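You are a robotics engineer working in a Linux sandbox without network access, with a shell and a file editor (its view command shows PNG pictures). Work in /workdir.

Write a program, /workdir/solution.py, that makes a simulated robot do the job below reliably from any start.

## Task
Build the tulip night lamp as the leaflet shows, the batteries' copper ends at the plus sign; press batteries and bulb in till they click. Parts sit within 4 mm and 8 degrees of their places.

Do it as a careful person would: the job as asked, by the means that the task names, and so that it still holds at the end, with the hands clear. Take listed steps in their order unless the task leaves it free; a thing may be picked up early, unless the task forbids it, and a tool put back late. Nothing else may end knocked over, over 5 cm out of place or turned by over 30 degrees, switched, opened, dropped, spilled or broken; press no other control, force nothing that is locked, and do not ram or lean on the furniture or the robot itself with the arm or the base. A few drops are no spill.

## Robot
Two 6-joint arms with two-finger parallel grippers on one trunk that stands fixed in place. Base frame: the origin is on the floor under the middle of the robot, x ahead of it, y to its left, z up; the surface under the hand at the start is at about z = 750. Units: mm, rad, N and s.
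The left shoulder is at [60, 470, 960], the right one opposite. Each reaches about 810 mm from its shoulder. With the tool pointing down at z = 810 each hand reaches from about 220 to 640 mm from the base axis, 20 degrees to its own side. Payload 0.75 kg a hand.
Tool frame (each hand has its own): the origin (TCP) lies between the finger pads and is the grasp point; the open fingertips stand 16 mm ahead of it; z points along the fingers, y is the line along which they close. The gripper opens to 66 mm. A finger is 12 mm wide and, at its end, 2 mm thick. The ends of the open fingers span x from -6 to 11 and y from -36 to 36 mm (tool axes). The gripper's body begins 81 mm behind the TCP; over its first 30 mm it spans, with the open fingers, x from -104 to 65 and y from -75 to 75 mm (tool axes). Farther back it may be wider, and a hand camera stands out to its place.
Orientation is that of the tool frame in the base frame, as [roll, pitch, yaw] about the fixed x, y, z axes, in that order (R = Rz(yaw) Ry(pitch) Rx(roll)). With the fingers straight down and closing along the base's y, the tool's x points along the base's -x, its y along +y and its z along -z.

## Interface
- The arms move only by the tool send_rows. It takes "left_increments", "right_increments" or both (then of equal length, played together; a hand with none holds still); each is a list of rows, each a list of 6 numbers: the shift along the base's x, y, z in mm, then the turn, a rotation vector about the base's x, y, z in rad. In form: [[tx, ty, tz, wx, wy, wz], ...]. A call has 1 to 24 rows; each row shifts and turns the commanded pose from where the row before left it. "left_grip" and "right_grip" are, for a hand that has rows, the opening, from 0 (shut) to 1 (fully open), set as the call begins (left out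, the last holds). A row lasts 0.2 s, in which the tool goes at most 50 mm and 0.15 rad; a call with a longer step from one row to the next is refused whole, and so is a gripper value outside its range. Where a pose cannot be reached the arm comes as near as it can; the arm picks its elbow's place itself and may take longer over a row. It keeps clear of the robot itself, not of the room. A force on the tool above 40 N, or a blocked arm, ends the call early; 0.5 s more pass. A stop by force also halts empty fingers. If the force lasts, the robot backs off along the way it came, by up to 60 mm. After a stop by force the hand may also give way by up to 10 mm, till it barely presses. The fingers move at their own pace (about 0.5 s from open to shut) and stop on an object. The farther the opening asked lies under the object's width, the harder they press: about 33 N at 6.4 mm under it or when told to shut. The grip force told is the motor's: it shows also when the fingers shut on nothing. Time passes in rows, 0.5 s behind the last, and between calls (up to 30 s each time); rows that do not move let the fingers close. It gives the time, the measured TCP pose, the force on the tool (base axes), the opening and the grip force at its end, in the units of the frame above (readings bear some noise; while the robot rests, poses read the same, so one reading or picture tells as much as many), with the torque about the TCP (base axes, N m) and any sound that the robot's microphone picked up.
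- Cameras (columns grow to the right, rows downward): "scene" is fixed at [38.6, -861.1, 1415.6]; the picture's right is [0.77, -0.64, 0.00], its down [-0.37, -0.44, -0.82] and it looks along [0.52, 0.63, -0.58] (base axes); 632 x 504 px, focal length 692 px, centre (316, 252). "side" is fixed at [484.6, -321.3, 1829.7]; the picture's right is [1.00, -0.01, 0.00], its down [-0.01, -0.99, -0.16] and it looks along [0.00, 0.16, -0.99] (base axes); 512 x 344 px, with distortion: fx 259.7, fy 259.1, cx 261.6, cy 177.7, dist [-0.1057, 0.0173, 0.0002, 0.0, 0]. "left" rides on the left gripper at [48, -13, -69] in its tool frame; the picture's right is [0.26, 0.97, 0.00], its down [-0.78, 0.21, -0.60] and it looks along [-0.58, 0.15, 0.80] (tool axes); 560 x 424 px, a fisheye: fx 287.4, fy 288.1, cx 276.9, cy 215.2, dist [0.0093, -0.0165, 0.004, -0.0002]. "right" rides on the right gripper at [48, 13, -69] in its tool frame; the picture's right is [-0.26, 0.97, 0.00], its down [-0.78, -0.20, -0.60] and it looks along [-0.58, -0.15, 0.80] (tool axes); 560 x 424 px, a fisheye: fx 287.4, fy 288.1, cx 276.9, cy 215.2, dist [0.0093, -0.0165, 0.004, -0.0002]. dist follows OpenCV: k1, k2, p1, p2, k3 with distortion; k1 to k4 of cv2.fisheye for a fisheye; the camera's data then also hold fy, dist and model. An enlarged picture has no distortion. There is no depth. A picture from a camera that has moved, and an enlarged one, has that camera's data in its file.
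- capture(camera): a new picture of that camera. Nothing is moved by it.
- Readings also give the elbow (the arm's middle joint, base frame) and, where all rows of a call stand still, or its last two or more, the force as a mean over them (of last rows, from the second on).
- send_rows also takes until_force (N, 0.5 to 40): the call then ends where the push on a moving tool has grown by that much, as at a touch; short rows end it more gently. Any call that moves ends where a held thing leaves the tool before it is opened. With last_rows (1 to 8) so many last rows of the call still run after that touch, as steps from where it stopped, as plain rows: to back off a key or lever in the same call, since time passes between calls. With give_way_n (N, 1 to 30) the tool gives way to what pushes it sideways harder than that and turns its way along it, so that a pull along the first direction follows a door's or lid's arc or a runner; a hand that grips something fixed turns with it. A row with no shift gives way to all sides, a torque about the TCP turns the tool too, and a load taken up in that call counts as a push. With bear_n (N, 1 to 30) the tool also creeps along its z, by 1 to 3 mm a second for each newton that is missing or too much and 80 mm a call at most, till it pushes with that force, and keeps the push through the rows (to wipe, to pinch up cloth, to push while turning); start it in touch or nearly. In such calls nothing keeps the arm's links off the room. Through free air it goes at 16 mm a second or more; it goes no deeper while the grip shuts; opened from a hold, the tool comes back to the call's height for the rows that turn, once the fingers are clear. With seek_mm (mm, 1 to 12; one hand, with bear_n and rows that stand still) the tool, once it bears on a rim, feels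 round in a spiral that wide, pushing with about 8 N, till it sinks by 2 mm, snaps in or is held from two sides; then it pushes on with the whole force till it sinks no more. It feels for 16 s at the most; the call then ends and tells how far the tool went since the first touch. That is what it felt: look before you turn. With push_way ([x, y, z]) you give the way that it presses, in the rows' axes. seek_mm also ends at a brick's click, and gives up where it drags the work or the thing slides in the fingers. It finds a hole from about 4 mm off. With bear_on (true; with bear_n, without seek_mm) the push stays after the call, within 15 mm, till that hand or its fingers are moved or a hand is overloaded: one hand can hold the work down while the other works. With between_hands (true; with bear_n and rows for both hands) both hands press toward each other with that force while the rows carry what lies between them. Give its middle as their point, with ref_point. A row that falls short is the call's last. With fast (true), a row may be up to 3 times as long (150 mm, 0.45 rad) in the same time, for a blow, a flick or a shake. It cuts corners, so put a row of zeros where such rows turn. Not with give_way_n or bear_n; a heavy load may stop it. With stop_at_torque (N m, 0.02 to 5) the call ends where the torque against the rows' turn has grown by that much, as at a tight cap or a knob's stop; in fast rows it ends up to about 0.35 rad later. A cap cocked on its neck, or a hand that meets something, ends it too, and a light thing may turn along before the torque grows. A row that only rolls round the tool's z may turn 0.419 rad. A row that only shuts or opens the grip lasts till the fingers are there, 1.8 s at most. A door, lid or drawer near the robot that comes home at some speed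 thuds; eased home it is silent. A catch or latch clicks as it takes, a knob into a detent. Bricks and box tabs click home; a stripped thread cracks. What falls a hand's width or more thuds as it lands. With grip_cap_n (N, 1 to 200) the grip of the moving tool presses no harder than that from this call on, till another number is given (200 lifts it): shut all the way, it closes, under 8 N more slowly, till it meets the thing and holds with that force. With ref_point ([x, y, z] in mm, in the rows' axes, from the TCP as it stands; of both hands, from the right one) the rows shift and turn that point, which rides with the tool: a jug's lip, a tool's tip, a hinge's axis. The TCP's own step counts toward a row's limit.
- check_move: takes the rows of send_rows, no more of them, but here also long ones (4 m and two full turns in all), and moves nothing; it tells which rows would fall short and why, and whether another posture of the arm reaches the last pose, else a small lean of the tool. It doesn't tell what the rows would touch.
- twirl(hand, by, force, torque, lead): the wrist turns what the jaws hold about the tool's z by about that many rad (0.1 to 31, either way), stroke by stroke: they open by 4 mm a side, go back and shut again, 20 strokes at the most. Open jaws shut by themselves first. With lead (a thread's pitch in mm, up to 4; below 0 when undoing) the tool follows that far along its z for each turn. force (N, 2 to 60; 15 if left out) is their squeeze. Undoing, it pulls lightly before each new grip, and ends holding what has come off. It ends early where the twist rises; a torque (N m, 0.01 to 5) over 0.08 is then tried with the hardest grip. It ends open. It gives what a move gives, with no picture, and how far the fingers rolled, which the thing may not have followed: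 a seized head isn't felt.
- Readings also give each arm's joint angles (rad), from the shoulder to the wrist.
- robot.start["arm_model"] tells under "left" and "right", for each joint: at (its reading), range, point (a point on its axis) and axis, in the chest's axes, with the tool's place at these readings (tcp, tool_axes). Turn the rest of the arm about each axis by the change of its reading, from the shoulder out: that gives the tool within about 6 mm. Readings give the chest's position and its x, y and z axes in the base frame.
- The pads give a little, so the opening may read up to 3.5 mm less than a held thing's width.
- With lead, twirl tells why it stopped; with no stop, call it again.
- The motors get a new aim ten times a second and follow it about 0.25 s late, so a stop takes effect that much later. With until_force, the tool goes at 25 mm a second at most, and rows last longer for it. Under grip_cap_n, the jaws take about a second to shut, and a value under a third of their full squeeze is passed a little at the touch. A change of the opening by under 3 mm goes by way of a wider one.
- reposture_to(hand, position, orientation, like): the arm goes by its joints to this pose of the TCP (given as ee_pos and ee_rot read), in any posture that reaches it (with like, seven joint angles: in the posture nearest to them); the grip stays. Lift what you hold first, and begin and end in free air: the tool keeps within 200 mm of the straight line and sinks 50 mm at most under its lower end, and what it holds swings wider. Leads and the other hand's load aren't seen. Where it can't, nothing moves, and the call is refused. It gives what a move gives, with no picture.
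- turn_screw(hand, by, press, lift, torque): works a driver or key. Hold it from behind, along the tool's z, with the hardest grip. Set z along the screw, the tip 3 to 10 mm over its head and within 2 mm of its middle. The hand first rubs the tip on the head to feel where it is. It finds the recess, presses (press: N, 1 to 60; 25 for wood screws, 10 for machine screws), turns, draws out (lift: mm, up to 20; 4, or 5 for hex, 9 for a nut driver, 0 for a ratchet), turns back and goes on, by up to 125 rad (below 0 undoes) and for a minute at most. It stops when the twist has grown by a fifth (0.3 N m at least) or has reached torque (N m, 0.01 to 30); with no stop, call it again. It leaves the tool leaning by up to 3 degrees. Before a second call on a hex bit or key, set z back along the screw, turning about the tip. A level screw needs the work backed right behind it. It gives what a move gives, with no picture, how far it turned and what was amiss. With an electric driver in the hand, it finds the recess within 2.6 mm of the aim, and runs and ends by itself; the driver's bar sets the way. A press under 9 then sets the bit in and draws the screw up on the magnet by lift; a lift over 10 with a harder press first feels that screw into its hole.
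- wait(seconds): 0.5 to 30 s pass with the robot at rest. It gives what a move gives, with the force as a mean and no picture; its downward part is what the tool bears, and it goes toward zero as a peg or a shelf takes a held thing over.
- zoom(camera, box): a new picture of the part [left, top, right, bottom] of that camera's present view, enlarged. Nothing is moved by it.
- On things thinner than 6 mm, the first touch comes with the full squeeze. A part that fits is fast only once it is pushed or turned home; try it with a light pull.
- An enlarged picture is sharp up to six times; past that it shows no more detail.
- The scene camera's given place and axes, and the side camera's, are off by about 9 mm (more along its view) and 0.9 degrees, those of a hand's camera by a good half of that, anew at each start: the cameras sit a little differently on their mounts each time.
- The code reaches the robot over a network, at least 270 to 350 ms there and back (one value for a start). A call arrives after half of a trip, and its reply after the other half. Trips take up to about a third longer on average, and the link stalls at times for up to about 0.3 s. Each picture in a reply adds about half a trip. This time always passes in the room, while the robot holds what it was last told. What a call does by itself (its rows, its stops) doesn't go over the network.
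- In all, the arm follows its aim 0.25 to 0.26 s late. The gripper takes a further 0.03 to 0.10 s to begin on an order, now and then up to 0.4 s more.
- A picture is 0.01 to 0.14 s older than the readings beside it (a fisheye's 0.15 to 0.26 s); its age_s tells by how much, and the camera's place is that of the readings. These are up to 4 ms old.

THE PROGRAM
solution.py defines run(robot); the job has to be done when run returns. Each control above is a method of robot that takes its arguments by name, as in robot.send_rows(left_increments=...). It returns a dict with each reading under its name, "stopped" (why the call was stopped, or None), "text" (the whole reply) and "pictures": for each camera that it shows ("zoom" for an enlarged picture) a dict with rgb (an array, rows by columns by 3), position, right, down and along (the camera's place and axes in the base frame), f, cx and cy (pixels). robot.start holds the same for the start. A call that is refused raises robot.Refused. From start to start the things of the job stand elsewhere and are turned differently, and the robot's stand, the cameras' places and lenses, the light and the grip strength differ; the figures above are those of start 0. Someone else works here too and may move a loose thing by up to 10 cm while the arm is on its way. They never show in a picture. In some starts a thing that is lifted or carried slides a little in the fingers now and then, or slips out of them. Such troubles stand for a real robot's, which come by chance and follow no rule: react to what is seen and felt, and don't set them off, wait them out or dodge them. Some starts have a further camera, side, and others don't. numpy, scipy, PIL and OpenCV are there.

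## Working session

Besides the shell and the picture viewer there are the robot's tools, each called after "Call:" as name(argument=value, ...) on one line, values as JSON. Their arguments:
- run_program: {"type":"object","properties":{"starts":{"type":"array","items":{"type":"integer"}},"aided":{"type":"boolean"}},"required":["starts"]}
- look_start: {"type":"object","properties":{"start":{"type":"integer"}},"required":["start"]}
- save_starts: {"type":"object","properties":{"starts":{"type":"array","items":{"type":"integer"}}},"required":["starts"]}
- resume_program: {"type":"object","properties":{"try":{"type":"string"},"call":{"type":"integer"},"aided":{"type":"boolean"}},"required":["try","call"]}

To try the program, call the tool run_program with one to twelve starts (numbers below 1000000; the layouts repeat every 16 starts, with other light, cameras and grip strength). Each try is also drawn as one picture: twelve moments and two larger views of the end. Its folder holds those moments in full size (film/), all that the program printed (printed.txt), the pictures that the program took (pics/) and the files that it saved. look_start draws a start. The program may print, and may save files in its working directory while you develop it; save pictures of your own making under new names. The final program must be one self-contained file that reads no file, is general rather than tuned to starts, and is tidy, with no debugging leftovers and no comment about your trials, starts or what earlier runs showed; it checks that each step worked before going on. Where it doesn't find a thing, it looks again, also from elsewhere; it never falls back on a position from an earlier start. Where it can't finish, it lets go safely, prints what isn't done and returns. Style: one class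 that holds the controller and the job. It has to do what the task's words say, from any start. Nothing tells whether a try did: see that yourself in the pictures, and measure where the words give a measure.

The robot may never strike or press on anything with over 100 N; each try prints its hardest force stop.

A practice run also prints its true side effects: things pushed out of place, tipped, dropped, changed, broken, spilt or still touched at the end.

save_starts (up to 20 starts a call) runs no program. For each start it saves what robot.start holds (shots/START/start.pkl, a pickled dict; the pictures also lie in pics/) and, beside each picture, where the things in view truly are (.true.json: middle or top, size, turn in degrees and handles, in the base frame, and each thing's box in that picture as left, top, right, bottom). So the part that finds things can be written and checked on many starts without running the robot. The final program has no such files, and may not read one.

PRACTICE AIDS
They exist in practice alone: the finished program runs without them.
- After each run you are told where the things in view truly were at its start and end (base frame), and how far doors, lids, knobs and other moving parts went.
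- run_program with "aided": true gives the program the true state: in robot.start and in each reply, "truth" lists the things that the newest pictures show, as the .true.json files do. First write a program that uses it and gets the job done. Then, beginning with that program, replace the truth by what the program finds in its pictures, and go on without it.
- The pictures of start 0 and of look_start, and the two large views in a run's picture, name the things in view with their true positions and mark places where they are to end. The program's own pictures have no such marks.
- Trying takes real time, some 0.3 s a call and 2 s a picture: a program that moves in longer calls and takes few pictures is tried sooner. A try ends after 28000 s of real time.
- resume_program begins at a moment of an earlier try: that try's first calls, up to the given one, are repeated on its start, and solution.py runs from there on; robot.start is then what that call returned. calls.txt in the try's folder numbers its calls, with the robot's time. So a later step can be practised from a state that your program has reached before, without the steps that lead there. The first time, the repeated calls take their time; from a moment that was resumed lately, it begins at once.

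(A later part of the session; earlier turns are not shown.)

```bash
cd /workdir && cat src/f_job.py | head -420
```

```text
# ---------------------------------------------------------------- the job

ERROR_SPREADS = np.array([.012, .012, .012, .05, .05, .05, 4, 4, 4, .01, .01, .01, 5, 5, 1.5])
STOCK = {'tulip': 3, 'deck': 1, 'dome': 1, 'battery': 2, 'bulb': 1, 'ring': 1}
LOOKOUTS = {'left': (260, 70), 'right': (-520, -330, -140)}
LEAFLET_PLACES = [shifted(spin(yaw), (x, y, TABLE))
                  for x, y, yaw in product(range(760, 470, -10), range(-360, 361, 20), (-.2, -.1, 0, .1, .2))]
SURE, FAIR = .68, .55
ON_TABLE = [4, 4, 3, .007, .007, .015]
LOOSE = [6, 6, 6, .1, .1, .15]
IN_HAND = [1.3, .8, 4, .04, .1, .04]


def new_thing(kind, T):
    return Record(kind=kind, shape=SHAPES[kind], T=T, views=[])


def middle_of(thing):
    return apply(thing.T, thing.shape.middle)


def misplacement(shape, T, seat):
    """How far, in mm and degrees, a part at T is from a seat."""
    off = inv(seat) @ T
    turn = 0 if shape.turns == ROUND else abs(wrap(yaw_of(off), 2 * np.pi / shape.turns))
    return np.linalg.norm(apply(off, shape.middle * Z) - shape.middle * Z), np.degrees(max(angle(off[:3, 2], Z), turn))


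class LampBuilder:
    """Moves the arms, keeps track of the things on the table and builds the lamp."""

    def __init__(self, robot):
        self.robot = robot
        self.arms = [Record(name=hand, shoulder=SHOULDERS[hand], slack=np.zeros(6), error=np.zeros(15), load=None,
                            lag=np.zeros(6), parked=False) for hand in ('right', 'left')]
        self.things = [new_thing('stand', np.eye(4)), new_thing('unseen', np.eye(4))]
        self.lamp, self.sightings, self.discord, self.clicked = [], [], 0, False
        self.floor = 945.
        self.random = np.random.default_rng(0)
        self.read(robot.start)
        for arm, other in zip(self.arms, self.arms[::-1]):
            picture = robot.start['pictures'][arm.name]
            arm.other, arm.lens, arm.size = other, lens_of(picture), picture['rgb'].shape[:2]
            arm.mount, arm.gains = inv(self.tool(arm)) @ camera_of(picture), colour_gains(picture['rgb'])

    # ------------------------------------------------------------ moving

    def read(self, reply):
        self.reply = reply
        self.clicked |= any(sound in str(reply.get('heard')) for sound in ('click', 'snap'))
        for arm in self.arms:
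            arm.q, arm.gap = joints_read(arm.name, reply), reply[arm.name + '_finger_gap']

    def joints(self, arm):
        return arm.q + arm.error[:6]

    def tool(self, arm):
        return forward(arm.shoulder, self.joints(arm))

    def mount(self, arm):
        return arm.mount @ twist(arm.error[6:12])

    def send(self, arm, rows, gap=None, **options):
        """Plays rows on one arm, and sets its opening; gives the reason if they were stopped."""
        if gap is not None:
            options[arm.name + '_grip'] = float(np.clip(gap / OPEN, 0, 1))
        arm.parked, start = False, self.tool(arm)
        for first in range(0, len(rows), 24):
            options[arm.name + '_increments'] = np.round(rows[first:first + 24], 5).tolist()
            self.read(self.robot.send_rows(**options))
            self.trace('send', arm, rows)
            if self.reply['stopped']:
                arm.slack, arm.lag = np.zeros((2, 6))
                return self.reply['stopped']
        arm.lag = arm.lag + np.sum(rows, 0) - step_between(start, self.tool(arm))
        return None

    def follow(self, arm, path, gap=None):
        """Runs through joint angles; each joint's aim leads by its dead band, so that it does not stick."""
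        q, rows = self.joints(arm), []
        aim = forward(arm.shoulder, q + arm.slack)
        for goal in path:
            moves = abs(goal - q) > 1.5e-3
            arm.slack = np.where(moves, np.sign(goal - q) * dead_band(arm.shoulder, goal), arm.slack)
            q, before = np.where(moves, goal, q), aim
            aim = forward(arm.shoulder, q + arm.slack)
            row = step_between(before, aim)
            count = int(max(np.linalg.norm(row[:3]) / 48, np.linalg.norm(row[3:]) / .145)) + 1
            rows += [row / count] * count
        return self.send(arm, rows + [np.zeros(6)], gap)

    def line(self, arm, poses, step=10.):
        """Joint angles that take the tool along straight lines through the poses."""
        path = []
        for start, goal in zip(poses, poses[1:]):
            count = int(np.linalg.norm(step_between(start, goal) * [1, 1, 1, 200, 200, 200]) / step) + 1
            path += [inverse(arm.shoulder, between(start, goal, k / count)) for k in range(1, count + 1)]
        return path

    def rise(self, arm, height):
        start = self.tool(arm)
        return self.follow(arm, self.line(arm, [start, shifted(start, Z * height)]))

    def nudge(self, arm, shift):
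        """Shifts the tool without turning it, which the arm does most finely."""
        count = int(np.linalg.norm(shift) / 6) + 1
        return self.send(arm, [np.r_[shift / count, 0, 0, 0]] * count + [np.zeros(6)])

    def glide(self, arm, goal, point, within):
        """Comes down on a slant until a point that rides with the tool is over the place where the goal puts it.

        A joint that turns back sticks at first, so a goal that has been passed is flown at anew.
        """
        rates, way = slant(arm.shoulder, goal)
        for attempt in range(12):
            now, allowed = self.tool(arm), within * (1 + attempt / 8)
            shift = apply(goal, point) - apply(now, point)
            ahead = (inverse(arm.shoulder, shifted(now, shift - 1.5 * Z)) - self.joints(arm))[:3] / rates
            skewed = np.linalg.norm(step_between(now, goal)[3:]) > .026 + .003 * attempt
            if np.hypot(*shift[:2]) < allowed and -5 < shift[2] < 3 and not skewed:
                return True
            if skewed or ahead.min() < -2 * within:
                poses = [now, shifted(goal, -np.clip(ahead.max(), 20, 30) * way), shifted(goal, -8 * way)]
                stopped = self.follow(arm, self.line(arm, poses, 7))
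            else:
                short = np.clip(.35 * ahead.min(), 0, 4) if np.linalg.norm(shift) > 5 else 0
                stopped = self.nudge(arm, shift - way * short)
            if stopped:
                break
        return False

    def sink(self, arm, goal, point, step):
        """Goes straight down to the goal in steps; gives the height above it at which something held it up."""
        arm.lag, self.clicked = np.zeros(6), False
        while True:
            left = apply(goal, point) - apply(self.tool(arm), point)
            drop = -left[2] / np.ceil(max(-left[2], .1) / step)
            if drop < .7 or arm.lag[2] < -4 or self.clicked:
                return -left[2]
            if self.nudge(arm, np.r_[np.clip(left[:2], -.25 * drop, .25 * drop), -drop]):
                return apply(self.tool(arm), point)[2] - apply(goal, point)[2]

    def relax(self, arm):
        """Takes back the push that has built up since the tool began to sink."""
        if arm.lag[2] < -1.5:
            self.send(arm, [-arm.lag / 3] * 3)

    def balls(self, arm, gap=None):
        """Balls that fill the gripper, at its opening or the given one, and its load."""
        balls = gripper(arm.name, round(gap or arm.gap))
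        if arm.load is None:
            return balls
        skin = apply(arm.held, arm.load.shape.skin)
        return np.vstack([balls, np.c_[skin, np.ones(len(skin))]])

    def besides(self, *things):
        """Everything that stands on the table but these."""
        skip = things + tuple(arm.load for arm in self.arms)
        return [thing for thing in self.things if all(thing is not other for other in skip)]

    def clearance(self, arm, tools, gap=None):
        """For each tool pose, the least gap between the arm with its load and everything else."""
        own = arm_balls(arm.shoulder, tools, self.balls(arm, gap))
        theirs = arm_balls(arm.other.shoulder, self.tool(arm.other)[None], self.balls(arm.other))[0]
        large, theirs = own[:, own[0, :, 3] > 8, None], theirs[theirs[:, 3] > 8]
        apart = np.linalg.norm(large[..., :3] - theirs[:, :3], axis=3) - large[..., 3] - theirs[:, 3]
        return np.minimum(room(own, self.besides(), self.floor).min(1), apart.min((1, 2)) - 25)

    def raised(self, arm, T, level):
        """The tool's pose lifted to a level, and drawn in as far as that takes."""
        inward = unit((arm.shoulder - T[:3, 3]) * (1, 1, 0))
        poses = np.array([shifted(T, Z * max(0, level - T[2, 3]) + inward * back) for back in range(0, 200, 10)])
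        return poses[np.argmax(strain(arm.shoulder, poses) < np.inf)]

    def travel(self, arm, goal, then=(), gap=None):
        """Goes to a pose through free air, by the lowest way that keeps clear, and then along a path."""
        ends, routes = np.array([self.tool(arm), goal]), []
        at_ends = self.clearance(arm, ends, gap)
        for level in range(790, 1200, 25):
            vias = np.array([ends[0], self.raised(arm, ends[0], level), self.raised(arm, goal, level), goal])
            vias = np.clip(inverse(arm.shoulder, vias), LOWEST - .1, HIGHEST + .1)
            path = sweep(arm.shoulder, vias, 28 if arm.load else 40) + [vias[-1]]
            tools = np.array([forward(arm.shoulder, q) for q in path])
            away = np.linalg.norm(tools[:, None, :3, 3] - ends[:, :3, 3], axis=2)
            wanted = np.minimum(25, (at_ends - 2 + .15 * away).min(1))
            routes.append((min(0, (self.clearance(arm, tools, gap) - wanted).min()), -level, path))
            if routes[-1][0] == 0:
                break
        return self.follow(arm, max(routes)[2] + list(then), gap)

    def fly_in(self, arm, goal, height, gap=None):
        """Travels to a height over the goal and starts down the slant toward it."""
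        way = slant(arm.shoulder, goal)[1]
        poses = [shifted(goal, -24 * way + Z * max(0, height - 24)), shifted(goal, -24 * way), shifted(goal, -13 * way)]
        return self.travel(arm, poses[0], self.line(arm, poses, 14), gap)

    def park(self, arm):
        if not arm.parked:
            self.travel(arm, pose(DOWN, (290, arm.shoulder[1] * .92, 1075)))
            arm.parked = True

    # ------------------------------------------------------------ looking

    def look(self, arm, points=None, margin=0.):
        """A view from a hand's camera: the whole of it, or enlarged on some points and a margin around them."""
        view = Record(arm=arm, q=arm.q, lens=arm.lens, T=self.tool(arm) @ self.mount(arm), tints={},
                      mask=finger_mask(arm.lens, self.mount(arm), arm.gap, arm.size))
        if points is None:
            picture = self.robot.capture(camera=arm.name)['pictures'][arm.name]
        else:
            size = np.array(arm.size[::-1])
            pixels = np.clip(pixels_of(view, points), 0, size)
            spare = arm.lens.f[0] * margin / np.linalg.norm(points.mean(0) - view.T[:3, 3])
            half = np.clip(np.ptp(pixels, axis=0).max() / 2 + spare, 46, 180)
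            centre = np.clip((pixels.min(0) + pixels.max(0)) / 2, half, size - half)
            corners = [int(c) for c in np.r_[centre - half, centre + half]]
            picture = self.robot.zoom(camera=arm.name, box=corners)['pictures']['zoom']
            view.lens = lens_of(picture)
            grid = np.stack(np.meshgrid(*(np.arange(n) for n in picture['rgb'].shape[1::-1])), -1)
            view.mask = sample(view.mask, project(arm.lens, rays_of(view, grid) @ view.T[:3, :3]), 1.)
        view.tone = cv2.GaussianBlur(picture['rgb'] * arm.gains, (0, 0), .6)
        self.trace('look', view)
        return view

    def look_at(self, arm, things, margin):
        return self.look(arm, np.vstack([apply(thing.T, thing.shape.hull) for thing in things]), margin)

    def hiding(self, thing=None):
        """The shapes that may hide a thing."""
        for arm in self.arms:
            if arm.load:
                arm.load.T = self.tool(arm) @ arm.held
        return [(other.shape, other.T) for other in self.things
                if other is not thing and other.kind not in ('stand', 'unseen', 'dome')]

    def vantages(self, arm, point, near, far, aside=0.):
        """Free postures from which the camera sees the point past the fingers, each with its strain and its ray."""
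        mount, found = self.mount(arm), []
        heading = np.arctan2(*(point - arm.shoulder)[1::-1])
        ranges = [(-2.6, 2.6), (-.5, 1.), (-.4, .4), (-aside, aside), (-.4 - aside / 4, -.35), (near, far)]
        for yaw, tilt, lean, across, down, reach in self.random.uniform(*np.transpose(ranges), (700, 6)):
            R = rot(Z * (heading + yaw)) @ rot([lean, -tilt, 0]) @ DOWN
            ray = R @ mount[:3, :3] @ unit(np.array([across, down, 1]))
            if ray[2] < -.5:
                found.append(Record(T=pose(R, point - reach * ray - R @ mount[:3, 3]), ray=ray, reach=reach))
        tools = np.array([v.T for v in found])
        for v, q, cost in zip(found, inverse(arm.shoulder, tools), strain(arm.shoulder, tools)):
            v.q, v.cost = q, cost
        return [v for v, gap in zip(found, self.clearance(arm, tools, OPEN)) if gap > 20 and v.cost < 4]

    def survey(self, arms):
        """Yields whole views of the table from above; each further round strays more from the usual lookouts."""
        for stray, arm in product((0, .5, 1), arms):
            self.park(arm.other)
            lookouts = sorted(LOOKOUTS[arm.name], key=lambda y: abs(y - self.tool(arm)[1, 3]))
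            for y, tilt in product(lookouts, (0, .3)):
                x, across, yaw = self.random.uniform(-1, 1, 3) * stray * (40, 80, .8)
                R = rot(Z * (.2 * np.arctan2(y - arm.shoulder[1], 240) + yaw)) @ rot(-Y * tilt) @ DOWN
                self.travel(arm, pose(R, (310 + 100 * tilt + x, y + across, 1075)), gap=4)
                yield self.look(arm)

    def detect(self, view, kind, thing=None):
        """Looks closely at the likeliest unexplained patches of a kind's colour; gives the first that is one."""
        shape, others = SHAPES[kind], self.hiding(thing)
        colour, radius, patch = shape.sign
        for rest, headings in shape.rests:
            offset = apply(rest, patch)
            places = [place for place in patches(view, colour, radius, TABLE + offset[2])
                      if unexplained(view, place, colour, others)]
            for place in places[:3]:
                starts = [pose(p=place) @ turn @ shifted(rest, -offset) for turn in spins(headings)]
                close = self.look(view.arm, np.vstack([apply(T, shape.hull) for T in starts]), 12)
                result = recognise(close, shape, starts, 6 + radius / 3, others, [8, 8, 8, .07, .07, .15])
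                self.trace('fit', 'detect', new_thing(kind, starts[0]), result)
                if result.share > SURE:
                    return result
        return None

    # ------------------------------------------------------------ calibration

    def camera(self, arm, q, error):
        return forward(SHOULDERS[arm.name] + error[12:], q + error[:6]) @ arm.mount @ twist(error[6:12])

    def mismatch(self, sighting, error, T):
        return sighting.weight @ untwist(inv(self.camera(sighting.arm, sighting.q, error) @ sighting.seen) @ T)

    def adjust(self):
        """Solves for both arms' joint offsets, camera mounts and shoulders, and for the landmarks' places."""
        marks = list({id(s.mark): s.mark for s in self.sightings}.values())

        def unpack(x):
            errors = {arm.name: error for arm, error in zip(self.arms, x[:30].reshape(2, 15) * ERROR_SPREADS)}
            return errors, {id(mark): shifted(spin(yaw), (a, b, TABLE))
                            for mark, (a, b, yaw) in zip(marks, x[30:].reshape(-1, 3))}

        def residuals(x):
            errors, places = unpack(x)
            return np.concatenate([x[:30]] + [self.mismatch(s, errors[s.arm.name], places[id(s.mark)])
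                                              for s in self.sightings])

        start = [arm.error / ERROR_SPREADS for arm in self.arms] + [np.r_[m.T[:2, 3], yaw_of(m.T)] for m in marks]
        solved = least_squares(residuals, np.concatenate(start), method='lm', ftol=1e-4)
        errors, places = unpack(solved.x)
        for arm in self.arms:
            arm.error = errors[arm.name]
            arm.shoulder = SHOULDERS[arm.name] + arm.error[12:]
        for mark in marks:
            mark.T = places[id(mark)]
        self.discord = 2 * solved.cost

    def note_sighting(self, thing, result):
        """Adds a sighting; if it contradicts the arm's earlier ones of that landmark, it replaces them."""
        view, noise = result.view, result.doubt + np.diag([.4] * 3 + [.003] * 3) ** 2
        sighting = Record(arm=view.arm, q=view.q, kind=thing.kind, mark=thing.mark, seen=inv(view.T) @ result.T,
                          weight=np.linalg.cholesky(np.linalg.inv(noise)).T)
        before = self.discord
        self.sightings.append(sighting)
        self.adjust()
        self.trace('sighting', self.discord - before)
        if self.discord > before + 25:
            self.sightings = [s for s in self.sightings if s.arm is not view.arm or s.kind != thing.kind] + [sighting]
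            sighting.mark = thing.mark = Record(T=result.T)
            self.adjust()
        thing.T = thing.mark.T

    def sensitivity(self, arm, q, T):
        """How a sighting of a landmark at T changes with each of the arm's errors and with the landmark's place."""
        sighting = Record(arm=arm, q=q, seen=inv(self.camera(arm, q, arm.error)) @ T, weight=np.diag([2.] * 3 + [200.] * 3))
        return np.array([self.mismatch(sighting, arm.error + d * ERROR_SPREADS * 1e-3, T) * 1e3 for d in np.eye(15)[:12]]
                        + [sighting.weight[i] * size for i, size in ((0, 100), (1, 100), (5, 1))]).T

    def landmark(self, arm, kind):
        """Finds a large thing before the arm is calibrated."""
        for view in self.survey([arm]):
            result = self.detect(view, kind)
            if result:
                thing = new_thing(kind, result.T)
                thing.mark = Record(T=result.T)
                self.note_sighting(thing, result)
                return thing
        raise RuntimeError(f'the {kind} was not found')

    def calibrate(self, arm, thing, count):
        """Looks at a landmark from the postures that tell most about the arm's errors."""
        for _ in range(count + 7):
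            rates = [self.sensitivity(arm, s.q, s.mark.T) for s in self.sightings if s.arm is arm]
            doubt = np.linalg.inv(np.eye(15) + sum(J.T @ J for J in rates))
            options = [v for v in self.vantages(arm, thing.T[:3, 3], 230, 450, .5)
                       if thing.T[0, 3] + v.ray[0] * 90 / v.ray[2] > 270]
            for v in options:
                J = self.sensitivity(arm, v.q - arm.error[:6], thing.T)
                v.spread = J @ doubt @ J.T
                v.worth = np.linalg.slogdet(np.eye(6) + v.spread)[1] - .6 * abs(v.q - self.joints(arm)).max()
            if not options:
                return
            best = max(options, key=lambda v: v.worth)
            fresh = not any(s.arm is arm and s.mark is thing.mark for s in self.sightings)
            error = np.clip(np.sqrt(np.trace(best.spread[:3, :3])), 25 if fresh else 8, 45)
            self.travel(arm, best.T)
            view, spreads = self.look_at(arm, [thing], error), [error] * 3 + [error / 200] * 3
            result = recognise(view, thing.shape, [thing.T], error, [], spreads)
            self.trace('fit', 'cal', thing, result)
            if result.share < SURE:
                result = self.detect(self.look(arm), thing.kind)
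            if result:
                self.note_sighting(thing, result)
            if sum(s.arm is arm and s.mark is thing.mark for s in self.sightings) >= count:
                return

    # ------------------------------------------------------------ finding things

    def take_stock(self):
        """Calibrates both arms and finds everything on the table."""
        right, left = self.arms
        self.foot = self.landmark(right, 'foot')
        self.calibrate(right, self.foot, 6)
        self.board = self.landmark(left, 'board')
        self.calibrate(left, self.board, 4)
        self.calibrate(left, self.foot, 2)
        self.board.T = self.board.mark.T
        leaflet, scores = new_thing('leaflet', LEAFLET_PLACES[0]), 0
        self.lamp = [self.foot]
        self.things += [self.foot, self.board, leaflet] + [new_thing('tulip', self.board.T @ pose(p=p)) for p in RACK]
        for view in self.survey([left, right]):
            scores += likeness(coarser(view, leaflet.T[:3, 3], 4), leaflet.shape, LEAFLET_PLACES, 10)
            leaflet.T = LEAFLET_PLACES[np.argmax(scores)]
            for kind in STOCK:
                while kind in self.missing() and (result := self.detect(view, kind)):
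                    self.things.append(new_thing(kind, result.T))
            if not self.missing():
                break
        else:
            raise RuntimeError('not found: ' + ', '.join(self.missing()))
        self.things = [thing for thing in self.things if thing.kind != 'unseen']
        self.floor = TABLE + 12
        self.find(self.foot)

    def of_kind(self, kind):
        return [thing for thing in self.things if thing.kind == kind]

    def missing(self):
        return [kind for kind, count in STOCK.items() if len(self.of_kind(kind)) < count]

    def put(self, thing, T):
        """Notes a thing's pose, with the least turn that its symmetry allows; the parts of the lamp keep together."""
        T = max(T @ np.array(spins(thing.shape.turns)), key=lambda P: (P * thing.T)[:3, :3].sum())
        change = T @ inv(thing.T)
        for part in self.lamp if self.built(thing) else [thing]:
            part.T = change @ part.T

    def built(self, thing):
        return any(thing is part for part in self.lamp)

    def track(self, view, thing, error):
        """Refines the pose of a thing that is about where it was; tells whether it is, or None if out of view."""
        spreads = ON_TABLE if self.built(thing) else LOOSE
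        result = fit([view] + thing.views, thing.shape, thing.T, error, spreads, self.hiding(thing))
        self.trace('fit', 'track', thing, result)
        if result.share > FAIR:
```

```bash
cd /workdir && cat src/f_job.py | sed -n 420,760p; cat src/g_run.py; cat trace.py
```

```text
        if result.share > FAIR:
            self.put(thing, result.T)
        return result.share > FAIR if result.count > 25 else None

    def face(self, thing):
        """Brings a free camera close over a thing, with a clear line of sight from a new side."""
        point, options = middle_of(thing), []
        near, steep = 110 + thing.shape.radius, {'foot': .97, 'tulip': .7}.get(thing.kind, .85)
        for arm in self.arms:
            for v in self.vantages(arm, point, near, near + 90) if arm.load is None else []:
                line = point - v.ray * np.linspace(thing.shape.radius, v.reach, 16)[:, None]
                hidden = room(np.c_[line, np.linspace(.6 * thing.shape.radius, 5, 16)], self.besides(thing), 0).min() < 0
                stale = sum(5 * max(0, .9 - angle(v.ray, point - view.T[:3, 3])) + (view.arm is not arm)
                            for view in thing.views)
                effort = .3 * v.cost + .4 * abs(v.q - self.joints(arm)).max() + arm.parked + (arm.name == 'left')
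                options.append((effort + 6 * abs(v.ray[2] + steep) + 4 * hidden + stale + v.reach / 100, arm, v))
        if not options:
            raise RuntimeError(f'the {thing.kind} is out of sight')
        _, arm, best = min(options, key=lambda option: option[0])
        self.park(arm.other)
        self.travel(arm, best.T, gap=OPEN)
        return arm

    def find(self, thing):
        """Makes sure where a thing is, a slim one from two sides, and searches the table if it is not there."""
        for attempt in range(6):
            thing.views = []
            view = self.look_at(self.face(thing), [thing], 20)
            result = recognise(view, thing.shape, [thing.T], 12, self.hiding(thing), LOOSE)
            self.trace('fit', 'find', thing, result)
            if result.share > SURE - .04 * attempt:
                self.put(thing, result.T)
                if np.ptp(thing.shape.hull[:, 0]) > 50:
                    return
                thing.views = [view]
                view = self.look_at(self.face(thing), [thing], 14)
                if self.track(view, thing, 8):
                    return thing.views.append(view)
            result = self.detect(self.look(view.arm), thing.kind, thing)
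            if attempt and not result:
                free = [arm for arm in self.arms if arm.load is None]
                result = next(filter(None, (self.detect(view, thing.kind, thing) for view in self.survey(free))), None)
            if result:
                self.put(thing, result.T)
        raise RuntimeError(f'the {thing.kind} was lost')

    def find_lamp(self):
        """Finds the foot anew; once the deck covers it, the deck's holes tell its heading."""
        self.find(self.foot)
        if self.foot.kind == 'lamp':
            self.find(self.of_kind('deck')[0])

    # ------------------------------------------------------------ planning a move

    def ease(self, thing, T, height, skew=0.):
        """For each arm and hold: its cost with the part at T and height mm above, the tool's pose and the opening.

        With a skew, the fingers come down askew around a lying part and turn it as they close.
        """
        ways, things = HANDLING[thing.kind].holds, self.besides(thing)
        if thing.shape.turns == ROUND:
            T = pose(frame(T[:3, 2], Z + .01 * X), T[:3, 3])
        poses = T @ pose(rot(X * skew), ways[0].point) @ pose(p=-ways[0].point) @ np.array(spins(thing.shape.turns))
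        tools = (poses @ np.array([hold.T for hold in ways])[:, None]).reshape(-1, 4, 4)
        gaps = [min(OPEN, hold.gap + 32 * abs(np.tan(skew))) for hold in ways]
        found = []
        for arm in self.arms:
            costs = strain(arm.shoulder, tools) + strain(arm.shoulder, shifted(tools, Z * height)) + 8 * abs(skew)
            costs[(tools[:, 2, 2] > .05) | (abs(tools[:, 2, 1]) > .45)] = np.inf
            usable = np.flatnonzero(costs < np.inf)
            if len(usable):
                own = np.array([gripper(arm.name, round(gap)) for gap in gaps])[usable // len(poses)]
                balls = arm_balls(arm.shoulder, tools[usable], own)
                sizes = balls[..., 3]
                costs[usable] += 3 * np.maximum(0, .2 * sizes - room(balls, things, enough=10)).max(1)
                costs[usable] += 4 * np.max([np.maximum(0, 1 - room(balls + (0, 0, lift, 0), things) / (3 + .6 * sizes))
                                             for lift in (4, 35)], (0, 2)) ** 2
            for hold, gap, row, options in zip(ways, gaps, costs.reshape(len(ways), -1), tools.reshape(len(ways), -1, 4, 4)):
                found.append(Record(arm=arm, hold=hold, gap=gap, cost=row.min(), tool=options[row.argmin()]))
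        return found

    def stopovers(self, thing):
        """Poses in which a part could be laid down on free spots, of the table or the board, that both arms reach."""
        rest = thing.shape.rests[-1][0]
        rest = shifted(rest, -apply(rest, thing.shape.middle) * (1, 1, 0) - Z * apply(rest, thing.shape.hull)[:, 2].min())
        edge = min(apply(large.T, large.shape.hull)[:, 0].min() for large in (self.foot, self.board))
        spots = np.array(list(product(np.arange(edge + 25, 560, 15), range(-300, 301, 15), [TABLE])))
        spots[:, 2] += 8 * (abs(apply(inv(self.board.T), spots)[:, :2]) < np.array([110, 75]) - thing.shape.radius).all(1)
        around = spots[:, None] + np.array([turn[:3, 0] * r for turn in spins(12) for r in (10, 22, 34)]) + 3 * Z
        free = room(np.dstack([around, np.zeros(around.shape[:2])]), self.besides(thing), 0, 3).min(1) > 2
        tall = room(np.c_[spots + 95 * Z, np.zeros(len(spots))], self.besides(thing), 0, 110)
        far = np.max([np.linalg.norm(spots[:, :2] - shoulder[:2], axis=1) for shoulder in SHOULDERS.values()], 0)
        merit = np.where(free, .7 * tall - np.maximum(far, 560), -np.inf)
        for _ in range(4):
            spot = spots[merit.argmax()]
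            merit[np.linalg.norm(spots - spot, axis=1) < 60] = -np.inf
            yield from (shifted(turn @ rest, spot) for turn in spins(6))

    def choose(self, thing, goal, taking=None):
        """How to move a part next: straight to its goal, or first to a stopover if that is much easier.

        Ways of taking it that are given are good for the move to a stopover only.
        """
        style = HANDLING[thing.kind]

        def plan(taking, placing, final, extra=0.):
            a, b = min(zip(taking, placing), key=lambda pair: pair[0].cost + pair[1].cost + pair[0].hold.cost)
            return Record(arm=a.arm, hold=a.hold, gap=a.gap, cost=a.cost + b.cost + a.hold.cost + extra, final=final,
                          grasp=inv(thing.T) @ a.tool, goal=b.tool @ inv(a.hold.T))

        here, placing = self.ease(thing, thing.T, style.reach_in + 25), self.ease(thing, goal, style.hover)
        best, taking = plan(here, placing, True), taking or here
        if best.cost < 6:
            return best
        if min(way.cost for way in taking) > 5 and thing.shape.turns == ROUND and abs(thing.T[2, 2]) < .5:
            askew = [self.ease(thing, thing.T, style.reach_in + 25, skew) for skew in (-1, -.7, -.35, .35, .7, 1)]
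            taking = [min(ways, key=lambda way: way.cost) for ways in zip(taking, *askew)]
        least = min(way.cost for way in taking) + min(way.cost + way.hold.cost for way in placing) + 3
        for via in self.stopovers(thing):
            if best.cost < least + 2:
                break
            there = self.ease(thing, via, style.hover)
            best = min(best, plan(taking, there, False, plan(there, placing, True).cost + 3), key=lambda p: p.cost)
        return best

    # ------------------------------------------------------------ handling a part

    def pick(self, thing, plan):
        """Takes hold of a part and lifts it; tells whether it is in the hand."""
        arm, hold, style = plan.arm, plan.hold, HANDLING[thing.kind]
        before, pads = thing.T, apply(inv(hold.T), hold.point)
        self.park(arm.other)
        self.fly_in(arm, shifted(thing.T @ plan.grasp, Z * style.reach_in), 30, plan.gap)
        if not self.track(self.look_at(arm, [thing], 10), thing, 4):
            return False
        shift, turn = misplacement(thing.shape, thing.T, before)
        goal = thing.T @ plan.grasp
        arrived = shift < 10 and turn < 10 and self.glide(arm, shifted(goal, Z * style.reach_in), pads, 1.)
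        if arrived and self.sink(arm, goal, pads, 10) < 3:
            held = inv(self.tool(arm)) @ goal @ inv(hold.T)
            thing.views = []
            self.send(arm, np.zeros((6, 6)), 0, grip_cap_n=style.squeeze)
            if -3 < hold.width - arm.gap < style.give:
                arm.load, arm.held = thing, shifted(held, -Y * apply(held, hold.point)[1])
                self.rise(arm, 45)
                return self.holding(arm)
            self.send(arm, np.zeros((3, 6)), plan.gap)
        self.rise(arm, 40)
        return False

    def holding(self, arm):
        """Whether the part is still in the hand; if not, it is taken to be on the table below."""
        if arm.gap > 3:
            return True
        thing, arm.load = arm.load, None
        thing.T = self.tool(arm) @ arm.held
        thing.T = shifted(thing.T, Z * (TABLE - apply(thing.T, thing.shape.hull)[:, 2].min()))
        return False

    def aim(self, arm, hold, anchor, error):
        """Measures the part in the hand, and the anchor below it if that is in view; tells whether that is there.

        If the part's outline fits badly, it is sought as if it had slid or swung between the fingers.
        """
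        thing, shape = arm.load, arm.load.shape
        others = self.hiding(thing)
        view = self.look_at(arm, [thing] + [anchor] * bool(anchor), 8)
        found = anchor is None or self.track(view, anchor, error) is not False
        if thing.kind == 'tulip':
            shape = squashed(shape, arm.held[1, :3], np.clip(arm.gap / hold.width, .4, 1))
        pinch, across = apply(thing.T, hold.point), self.tool(arm)[:3, 1]
        pivot = pose(frame(arm.held[2, :3] - thing.T[2, :3], arm.held[0, :3]), hold.point)
        results = [fit([view], shape, thing.T, error, IN_HAND, others, pivot)]
        if results[0].share < .85:
            starts = [shifted(swung(thing.T, pinch, across * a), Z * z) for a in (-.06, .06) for z in (-6, 0, 6)]
            results += [fit([view], shape, T, 5, IN_HAND, others, pivot) for T in starts]
        if max(result.share for result in results) < SURE:
            starts = search(view, shape, [swung(thing.T, pinch, across * a) for a in np.arange(-8, 9) * .08], 9, 3)
            results += [fit([view], shape, T, 4, LOOSE, others, pivot) for T in starts]
        result = max(results, key=lambda r: r.share + r.even + .14 * (r is results[0]))
        self.trace('fit', 'held' if result is results[0] else 'slid', thing, result)
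        if result.share > .5:
            arm.held, thing.T = inv(self.tool(arm)) @ result.T, result.T
        return found

    def press(self, arm, point, most):
        """Presses down at a point that rides with the tool, harder and harder until it clicks."""
        J = jacobian(arm.shoulder, self.joints(arm), apply(self.tool(arm), point))
        row = jacobian(arm.shoulder, self.joints(arm)) @ (J.T @ np.r_[-2.5 * Z, 0, 0, 0] / STIFFNESS)
        for _ in range(0, most, 5):
            if self.clicked or self.send(arm, [row, row, np.zeros(6)]):
                break

    def place(self, thing, plan, anchor):
        """Carries the part in the hand to its goal and lets go; tells whether it got there."""
        arm, hold, style = plan.arm, plan.hold, HANDLING[thing.kind]
        seat = inv(anchor.T) @ plan.goal if anchor else plan.goal
        lead = thing.shape.middle if thing.kind == 'battery' or not anchor else np.zeros(3)
        within = style.within if anchor else 3

        def goal(height):
            return shifted((anchor.T @ seat if anchor else seat) @ inv(arm.held), Z * height)

        for attempt in range(5):
            self.fly_in(arm, goal(style.entry), style.hover - style.entry)
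            if not self.holding(arm):
                return False
            if not self.aim(arm, hold, anchor, 5):
                self.rise(arm, style.hover - style.entry)
                self.find_lamp()
                self.park(arm.other)
                continue
            if anchor and not (self.glide(arm, goal(style.entry + 7), apply(arm.held, lead), 3)
                               and self.aim(arm, hold, anchor, 2.5)):
                continue
            if not self.glide(arm, goal(style.entry), apply(arm.held, lead), within):
                continue
            left = self.sink(arm, goal(-2), apply(arm.held, lead), 6) - 2
            self.trace('sunk', left)
            if anchor and left < style.entry - 5:
                self.press(arm, apply(arm.held, lead), style.push)
            self.relax(arm)
            if not self.clicked:
                self.aim(arm, hold, anchor, 2.5)
            shift, turn = misplacement(thing.shape, self.tool(arm) @ arm.held, anchor.T @ seat if anchor else seat)
            self.trace('seated', shift, turn, self.clicked)
            if self.clicked or shift < (1.5 if anchor and style.push else 4 + within) and turn < 10:
                self.let_go(arm, hold.gap)
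                return True
            self.rise(arm, style.hover - left)
            if not self.holding(arm):
                return False
        raise RuntimeError(f'the {thing.kind} would not go into its place')

    def let_go(self, arm, gap):
        self.send(arm, np.zeros((3, 6)), gap)
        thing, arm.load = arm.load, None
        thing.T = self.tool(arm) @ arm.held
        self.rise(arm, HANDLING[thing.kind].reach_in + 25)

    def install(self, thing, anchor, seat):
        """Brings a part to its seat, given in the anchor's frame, and checks that it sits there."""
        for _ in range(8):
            self.find(thing)
            if self.sits(thing, anchor.T @ seat):
                thing.views = []
                return self.lamp.append(thing)
            plan = self.choose(thing, anchor.T @ seat)
            self.trace('plan', thing, plan)
            if plan.cost == np.inf:
                raise RuntimeError(f'the {thing.kind} is out of reach')
            if self.pick(thing, plan) and self.place(thing, plan, anchor if plan.final else None) and plan.final:
                thing.T = anchor.T @ seat
                view = self.look_at(plan.arm, [thing, anchor], 8)
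                seen = self.track(view, anchor, 3) is not False and self.track(view, thing, 4)
                self.trace('checked', seen, *misplacement(thing.shape, thing.T, anchor.T @ seat))
                if self.clicked or seen and self.sits(thing, anchor.T @ seat):
                    thing.T = anchor.T @ seat if self.clicked else thing.T
                    return self.lamp.append(thing)
        raise RuntimeError(f'the {thing.kind} is not in its place')

    def sits(self, thing, seat):
        shift, turn = misplacement(thing.shape, thing.T, seat)
        return shift < (2 if HANDLING[thing.kind].push else 4) and turn < 7

    def make_room(self, thing, goal, coming):
        """Moves a part elsewhere if it could hardly be taken once a thing that is yet to come stands there."""
        for _ in range(3):
            taking = self.ease(thing, thing.T, HANDLING[thing.kind].reach_in + 25)
            self.things.append(coming)
            later = self.ease(thing, thing.T, HANDLING[thing.kind].reach_in + 25)
            cramped = min(way.cost for way in later) > min(way.cost for way in taking) + 3
            plan = cramped and self.choose(thing, goal, taking)
            self.things.pop()
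            if not plan or plan.final:
                return
            if thing.views and self.pick(thing, plan) and self.place(thing, plan, None):
                return
            self.find(thing)

    # ------------------------------------------------------------ the leaflet's steps

    def loose(self, kind):
        """The part of a kind that is farthest from the foot and not yet in the lamp."""
        parts = [thing for thing in self.of_kind(kind) if not self.built(thing)]
        return max(parts, key=lambda thing: np.linalg.norm(middle_of(thing) - middle_of(self.foot)))

    def build(self):
        self.take_stock()
        for y in (-21, 21):
            self.install(self.loose('battery'), self.foot, pose(frame(X, Z), (0, y, 19.2)))
        deck, dome, ring = (self.loose(kind) for kind in ('deck', 'dome', 'ring'))
        self.install(deck, self.foot, pose(p=Z * 30))
        self.foot.kind, self.foot.shape = 'lamp', SHAPES['lamp']
        self.install(self.loose('bulb'), deck, pose(p=Z * 10))
        for hole in sorted(DECK_HOLES, key=lambda hole: -np.linalg.norm(apply(deck.T, hole) - SHOULDERS['right'])):
            self.install(self.loose('tulip'), deck, pose(p=hole + Z * 4))
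        coming = new_thing('dome', self.foot.T @ pose(p=Z * 34))
        self.make_room(ring, coming.T @ pose(p=Z * 143), coming)
        self.install(dome, self.foot, pose(p=Z * 34))
        dome.T = pose(frame(dome.T[:3, 2], self.foot.T[:3, 0]), dome.T[:3, 3])
        self.install(ring, dome, pose(p=Z * 143))

    def retire(self):
        """Sets down whatever is still held, and takes the hands away."""
        for arm in self.arms:
            if arm.load:
                self.set_down(arm)
            self.park(arm)

    def set_down(self, arm):
        thing = arm.load
        spot = next(self.stopovers(thing))[:3, 3]
        thing.T = self.tool(arm) @ arm.held
        lowest = apply(thing.T, thing.shape.hull)[:, 2].min()
        goal = shifted(self.tool(arm), np.r_[spot[:2] - middle_of(thing)[:2], spot[2] - lowest])
        self.fly_in(arm, shifted(goal, 15 * Z), 40)
        self.sink(arm, shifted(goal, -15 * Z), np.zeros(3), 5)
        self.let_go(arm, OPEN)

    def undone(self):
        return [kind for kind, count in STOCK.items() if sum(part.kind == kind for part in self.lamp) < count]

    def trace(self, *what):
        pass

def run(robot):
    builder = LampBuilder(robot)
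    try:
        builder.build()
    except (RuntimeError, robot.Refused) as trouble:
        print(f'Stopped: {trouble}. Not in the lamp: {", ".join(builder.undone())}.')
    builder.retire()
import pickle, time, traceback
np.set_printoptions(precision=1,suppress=True,linewidth=200,legacy='1.25')
KIND={'wooden lamp foot':'foot','green moss deck':'deck','pink chenille tulip':'tulip','clear dome':'dome','pink bow ring':'ring','teal battery':'battery','plug-in bulb':'bulb','tulip board':'board'}
LOG=open('log.txt','w'); MAXFINDS=5; MAXSURVEY=26
DEG=np.array([1,1,1,57.3,57.3,57.3])
class Spy:
    def __init__(s,robot): s.r=robot; s.start=robot.start; s.Refused=robot.Refused; s.n=0; s.truth=robot.start.get('truth',[]); s.clock=0
    def __getattr__(s,k):
        def call(**a):
            r=getattr(s.r,k)(**a); s.n+=1; s.clock=r.get('clock',s.clock)
            if r.get('pictures') and 'truth' in r: s.truth=r['truth']
            return r
        return call
def drawn(r,i=0,size=360):
    v,e=r.scaled[i],r.edges[i]; k=max(1,int(900/v.tone.shape[0]))
    im=cv2.resize((255*(np.clip(v.tone,0,255)/255)**.8).astype(np.uint8),None,fx=k,fy=k,interpolation=cv2.INTER_CUBIC)
    if e is None: return cv2.resize(im,(size,size))
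    uv=pixels_of(v,apply(shifted(r.T,r.slips[i]),e.points))
    c=((uv.min(0)+uv.max(0))/2*k); q=max(np.ptp(uv,axis=0).max()*k*.7,30); z=size/2/q
    im=cv2.warpAffine(im,np.array([[z,0,size/2-c[0]*z],[0,z,size/2-c[1]*z]]),(size,size),flags=cv2.INTER_LINEAR)
    for p,g in zip(uv,e.good): cv2.circle(im,tuple(int(round(x)) for x in (((p+.5)*k-.5)-c)*z+size/2),1,(0,255,255) if g else (255,0,0),-1)
    return im
Base=LampBuilder
class Dev(Base):
    def __init__(s,robot):
        s.spy=Spy(robot); global RESUME; RESUME=None
        if robot.start['clock']>1:
            import glob
            q=np.r_[joints_read('right',robot.start),joints_read('left',robot.start)]
            c=[(np.abs(np.concatenate([a['q'] for a in pickle.load(open(f,'rb'))['arms']])-q).max(),-int(f.split('/')[3][:3]),f) for f in glob.glob('/workdir/runs/*/state_*.pkl') if int(f.split('/')[3][:3])>=15]
            RESUME=min(c,key=lambda x:(round(x[0],3),x[1]))[2]; print(RESUME,min(c)[0],file=LOG)
        if RESUME: s.spy.start=dict(robot.start,pictures=pickle.load(open('/workdir/shots/0/start.pkl','rb'))['pictures'])
        s.views=[]; s.k=0; Base.__init__(s,s.spy); Dev.me=s
    def say(s,*a): print('[%d %.0fs]'%(s.spy.n,s.spy.clock),*a,flush=True,file=LOG)
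    def versus(s,kind,T):
        c=apply(T,SHAPES[kind].middle); t=[t for t in s.spy.truth if KIND.get(t['name'])==kind.replace('lamp','foot')]
        if not t: return ''
        t=min(t,key=lambda t:np.linalg.norm(t['centre']-c)); return 'vs %s'%(c-t['centre'])
    def save(s,tag,r):
        s.k+=1; im=drawn(r); cv2.putText(im,'%d %s %.2f'%(s.spy.n,tag,r.share),(4,14),0,.5,(255,255,0)); cv2.imwrite('f%03d_%03d_%s.jpg'%(s.spy.n,s.k,tag.replace(' ','_')),im[...,::-1])
    def trace(s,tag,*a):
        if tag=='send':
            arm,rows=a; r=s.reply; rest=r['text']
            snd=[l for l in rest.split('\n') if 'heard' in l.lower()]
            if r['stopped'] or snd: s.say('  !',arm.name,str(r['stopped'])[:90],r.get('heard'),'F',np.array(r[arm.name+'_force']))
            if getattr(s,'loud',0): s.say('    mv',arm.name[0],np.sum(rows,0)*DEG,'->',s.tool(arm)[:3,3],'F',np.array(r[arm.name+'_force']),'gap %.1f'%arm.gap)
        elif tag=='look':
            v=a[0]; s.views.append(dict(n=s.spy.n,hand=v.arm.name,q=v.q,T=v.T,gap=v.arm.gap,error=v.arm.error,truth=s.spy.truth,things=[(t.kind,t.T) for t in s.things],held=[(a.name,a.held) for a in s.arms if a.load]))
        elif tag=='fit':
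            why,t,r=a; s.say('fit',why,t.kind,'%.2f'%r.share,'moved',step_between(t.T,r.T)*DEG,s.versus(t.kind,r.T)); s.save(why+' '+t.kind,r)
        elif tag=='landmark': s.say(tag,a[0],[('%.2f'%r.share,r.T[:3,3]) for r,v in a[1]])
        elif tag=='candidates':
            s.say(tag,a[0],[('%.2f'%r.share,apply(r.T,SHAPES[a[0]].middle)) for r in a[1]])
            for r in a[1][:STOCK.get(a[0],1)+1]: s.save('cand '+a[0],r)
        elif tag=='plan':
            t,p=a; s.say('plan',t.kind,t.T[:3,3],p.arm.name,'cost %.1f'%p.cost,'final' if p.final else 'via %s'%p.goal[:3,3],'lean %.0f'%np.degrees(np.arctan2(-p.hold.T[2,0],-p.hold.T[2,2])),'gap %.0f'%p.gap)
        else: s.say(tag,*[round(float(x),2) if isinstance(x,(float,np.floating)) else x for x in a])
    def take_stock(s):
        if RESUME: return s.restore()
        Base.take_stock(s)
        for a in s.arms: s.say(a.name,a.error*([57.3]*6+[1]*3+[57.3]*3+[1]*3))
        s.say('things',' '.join('%s%s'%(t.kind,t.T[:3,3].round()) for t in s.things)); s.say('cpu',time.process_time())
    def pick(s,*a):
        s.loud=1; r=Base.pick(s,*a); s.loud=0; s.say('picked',r); return r
    def place(s,*a):
        s.loud=1; r=Base.place(s,*a); s.loud=0; s.say('placed',r); return r
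    def install(s,t,*a):
        done=[d for d in getattr(s,'done',[]) if d.kind==t.kind]
        if done:
            s.done=[d for d in s.done if d is not done[0]]; s.lamp.append(done[0]); return
        s.dump(); s.finds=0; s.say('=== install',t.kind)
        return Base.install(s,t,*a)
    def find(s,t):
        s.finds=getattr(s,'finds',0)+1
        if s.finds>MAXFINDS: raise Exception('dev abort')
        return Base.find(s,t)
    def survey(s,arms):
        for v in Base.survey(s,arms):
            s.surveys=getattr(s,'surveys',0)+1
            if s.surveys>MAXSURVEY: raise Exception('dev abort')
            yield v
    def dump(s):
        pickle.dump(dict(arms=[{k:v for k,v in vars(a).items() if k not in('other','load')} for a in s.arms],rng=s.random,things=[(t.kind,t.T,([i for i,p in enumerate(s.lamp) if t is p]+[0])[0]) for t in s.things]),open('state_%03d.pkl'%s.spy.n,'wb'))
    def restore(s):
        st=pickle.load(open(RESUME,'rb')); s.spy.n=int(RESUME[-7:-4]); s.random=st['rng']
        for a,d in zip(s.arms,st['arms']): vars(a).update(d)
        s.read(s.spy.start); s.things=[new_thing(k,T) for k,T,_ in st['things']]; s.foot=(s.of_kind('foot')+s.of_kind('lamp'))[0]; s.board=s.of_kind('board')[0]; s.lamp=[s.foot]; s.floor=TABLE+12
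        s.foot.kind,s.foot.shape='foot',SHAPES['foot']
        s.done=[t for i,t in sorted(((x[2],t) for x,t in zip(st['things'],s.things) if x[2]),key=lambda p:p[0])]
LampBuilder=Dev
plain=run
def run(robot):
    try: plain(robot)
    except Exception: print(traceback.format_exc()[-60:]); traceback.print_exc(file=LOG)
    Dev.me.say('end cpu',time.process_time()); pickle.dump(Dev.me.views,open('views.pkl','wb'))
```

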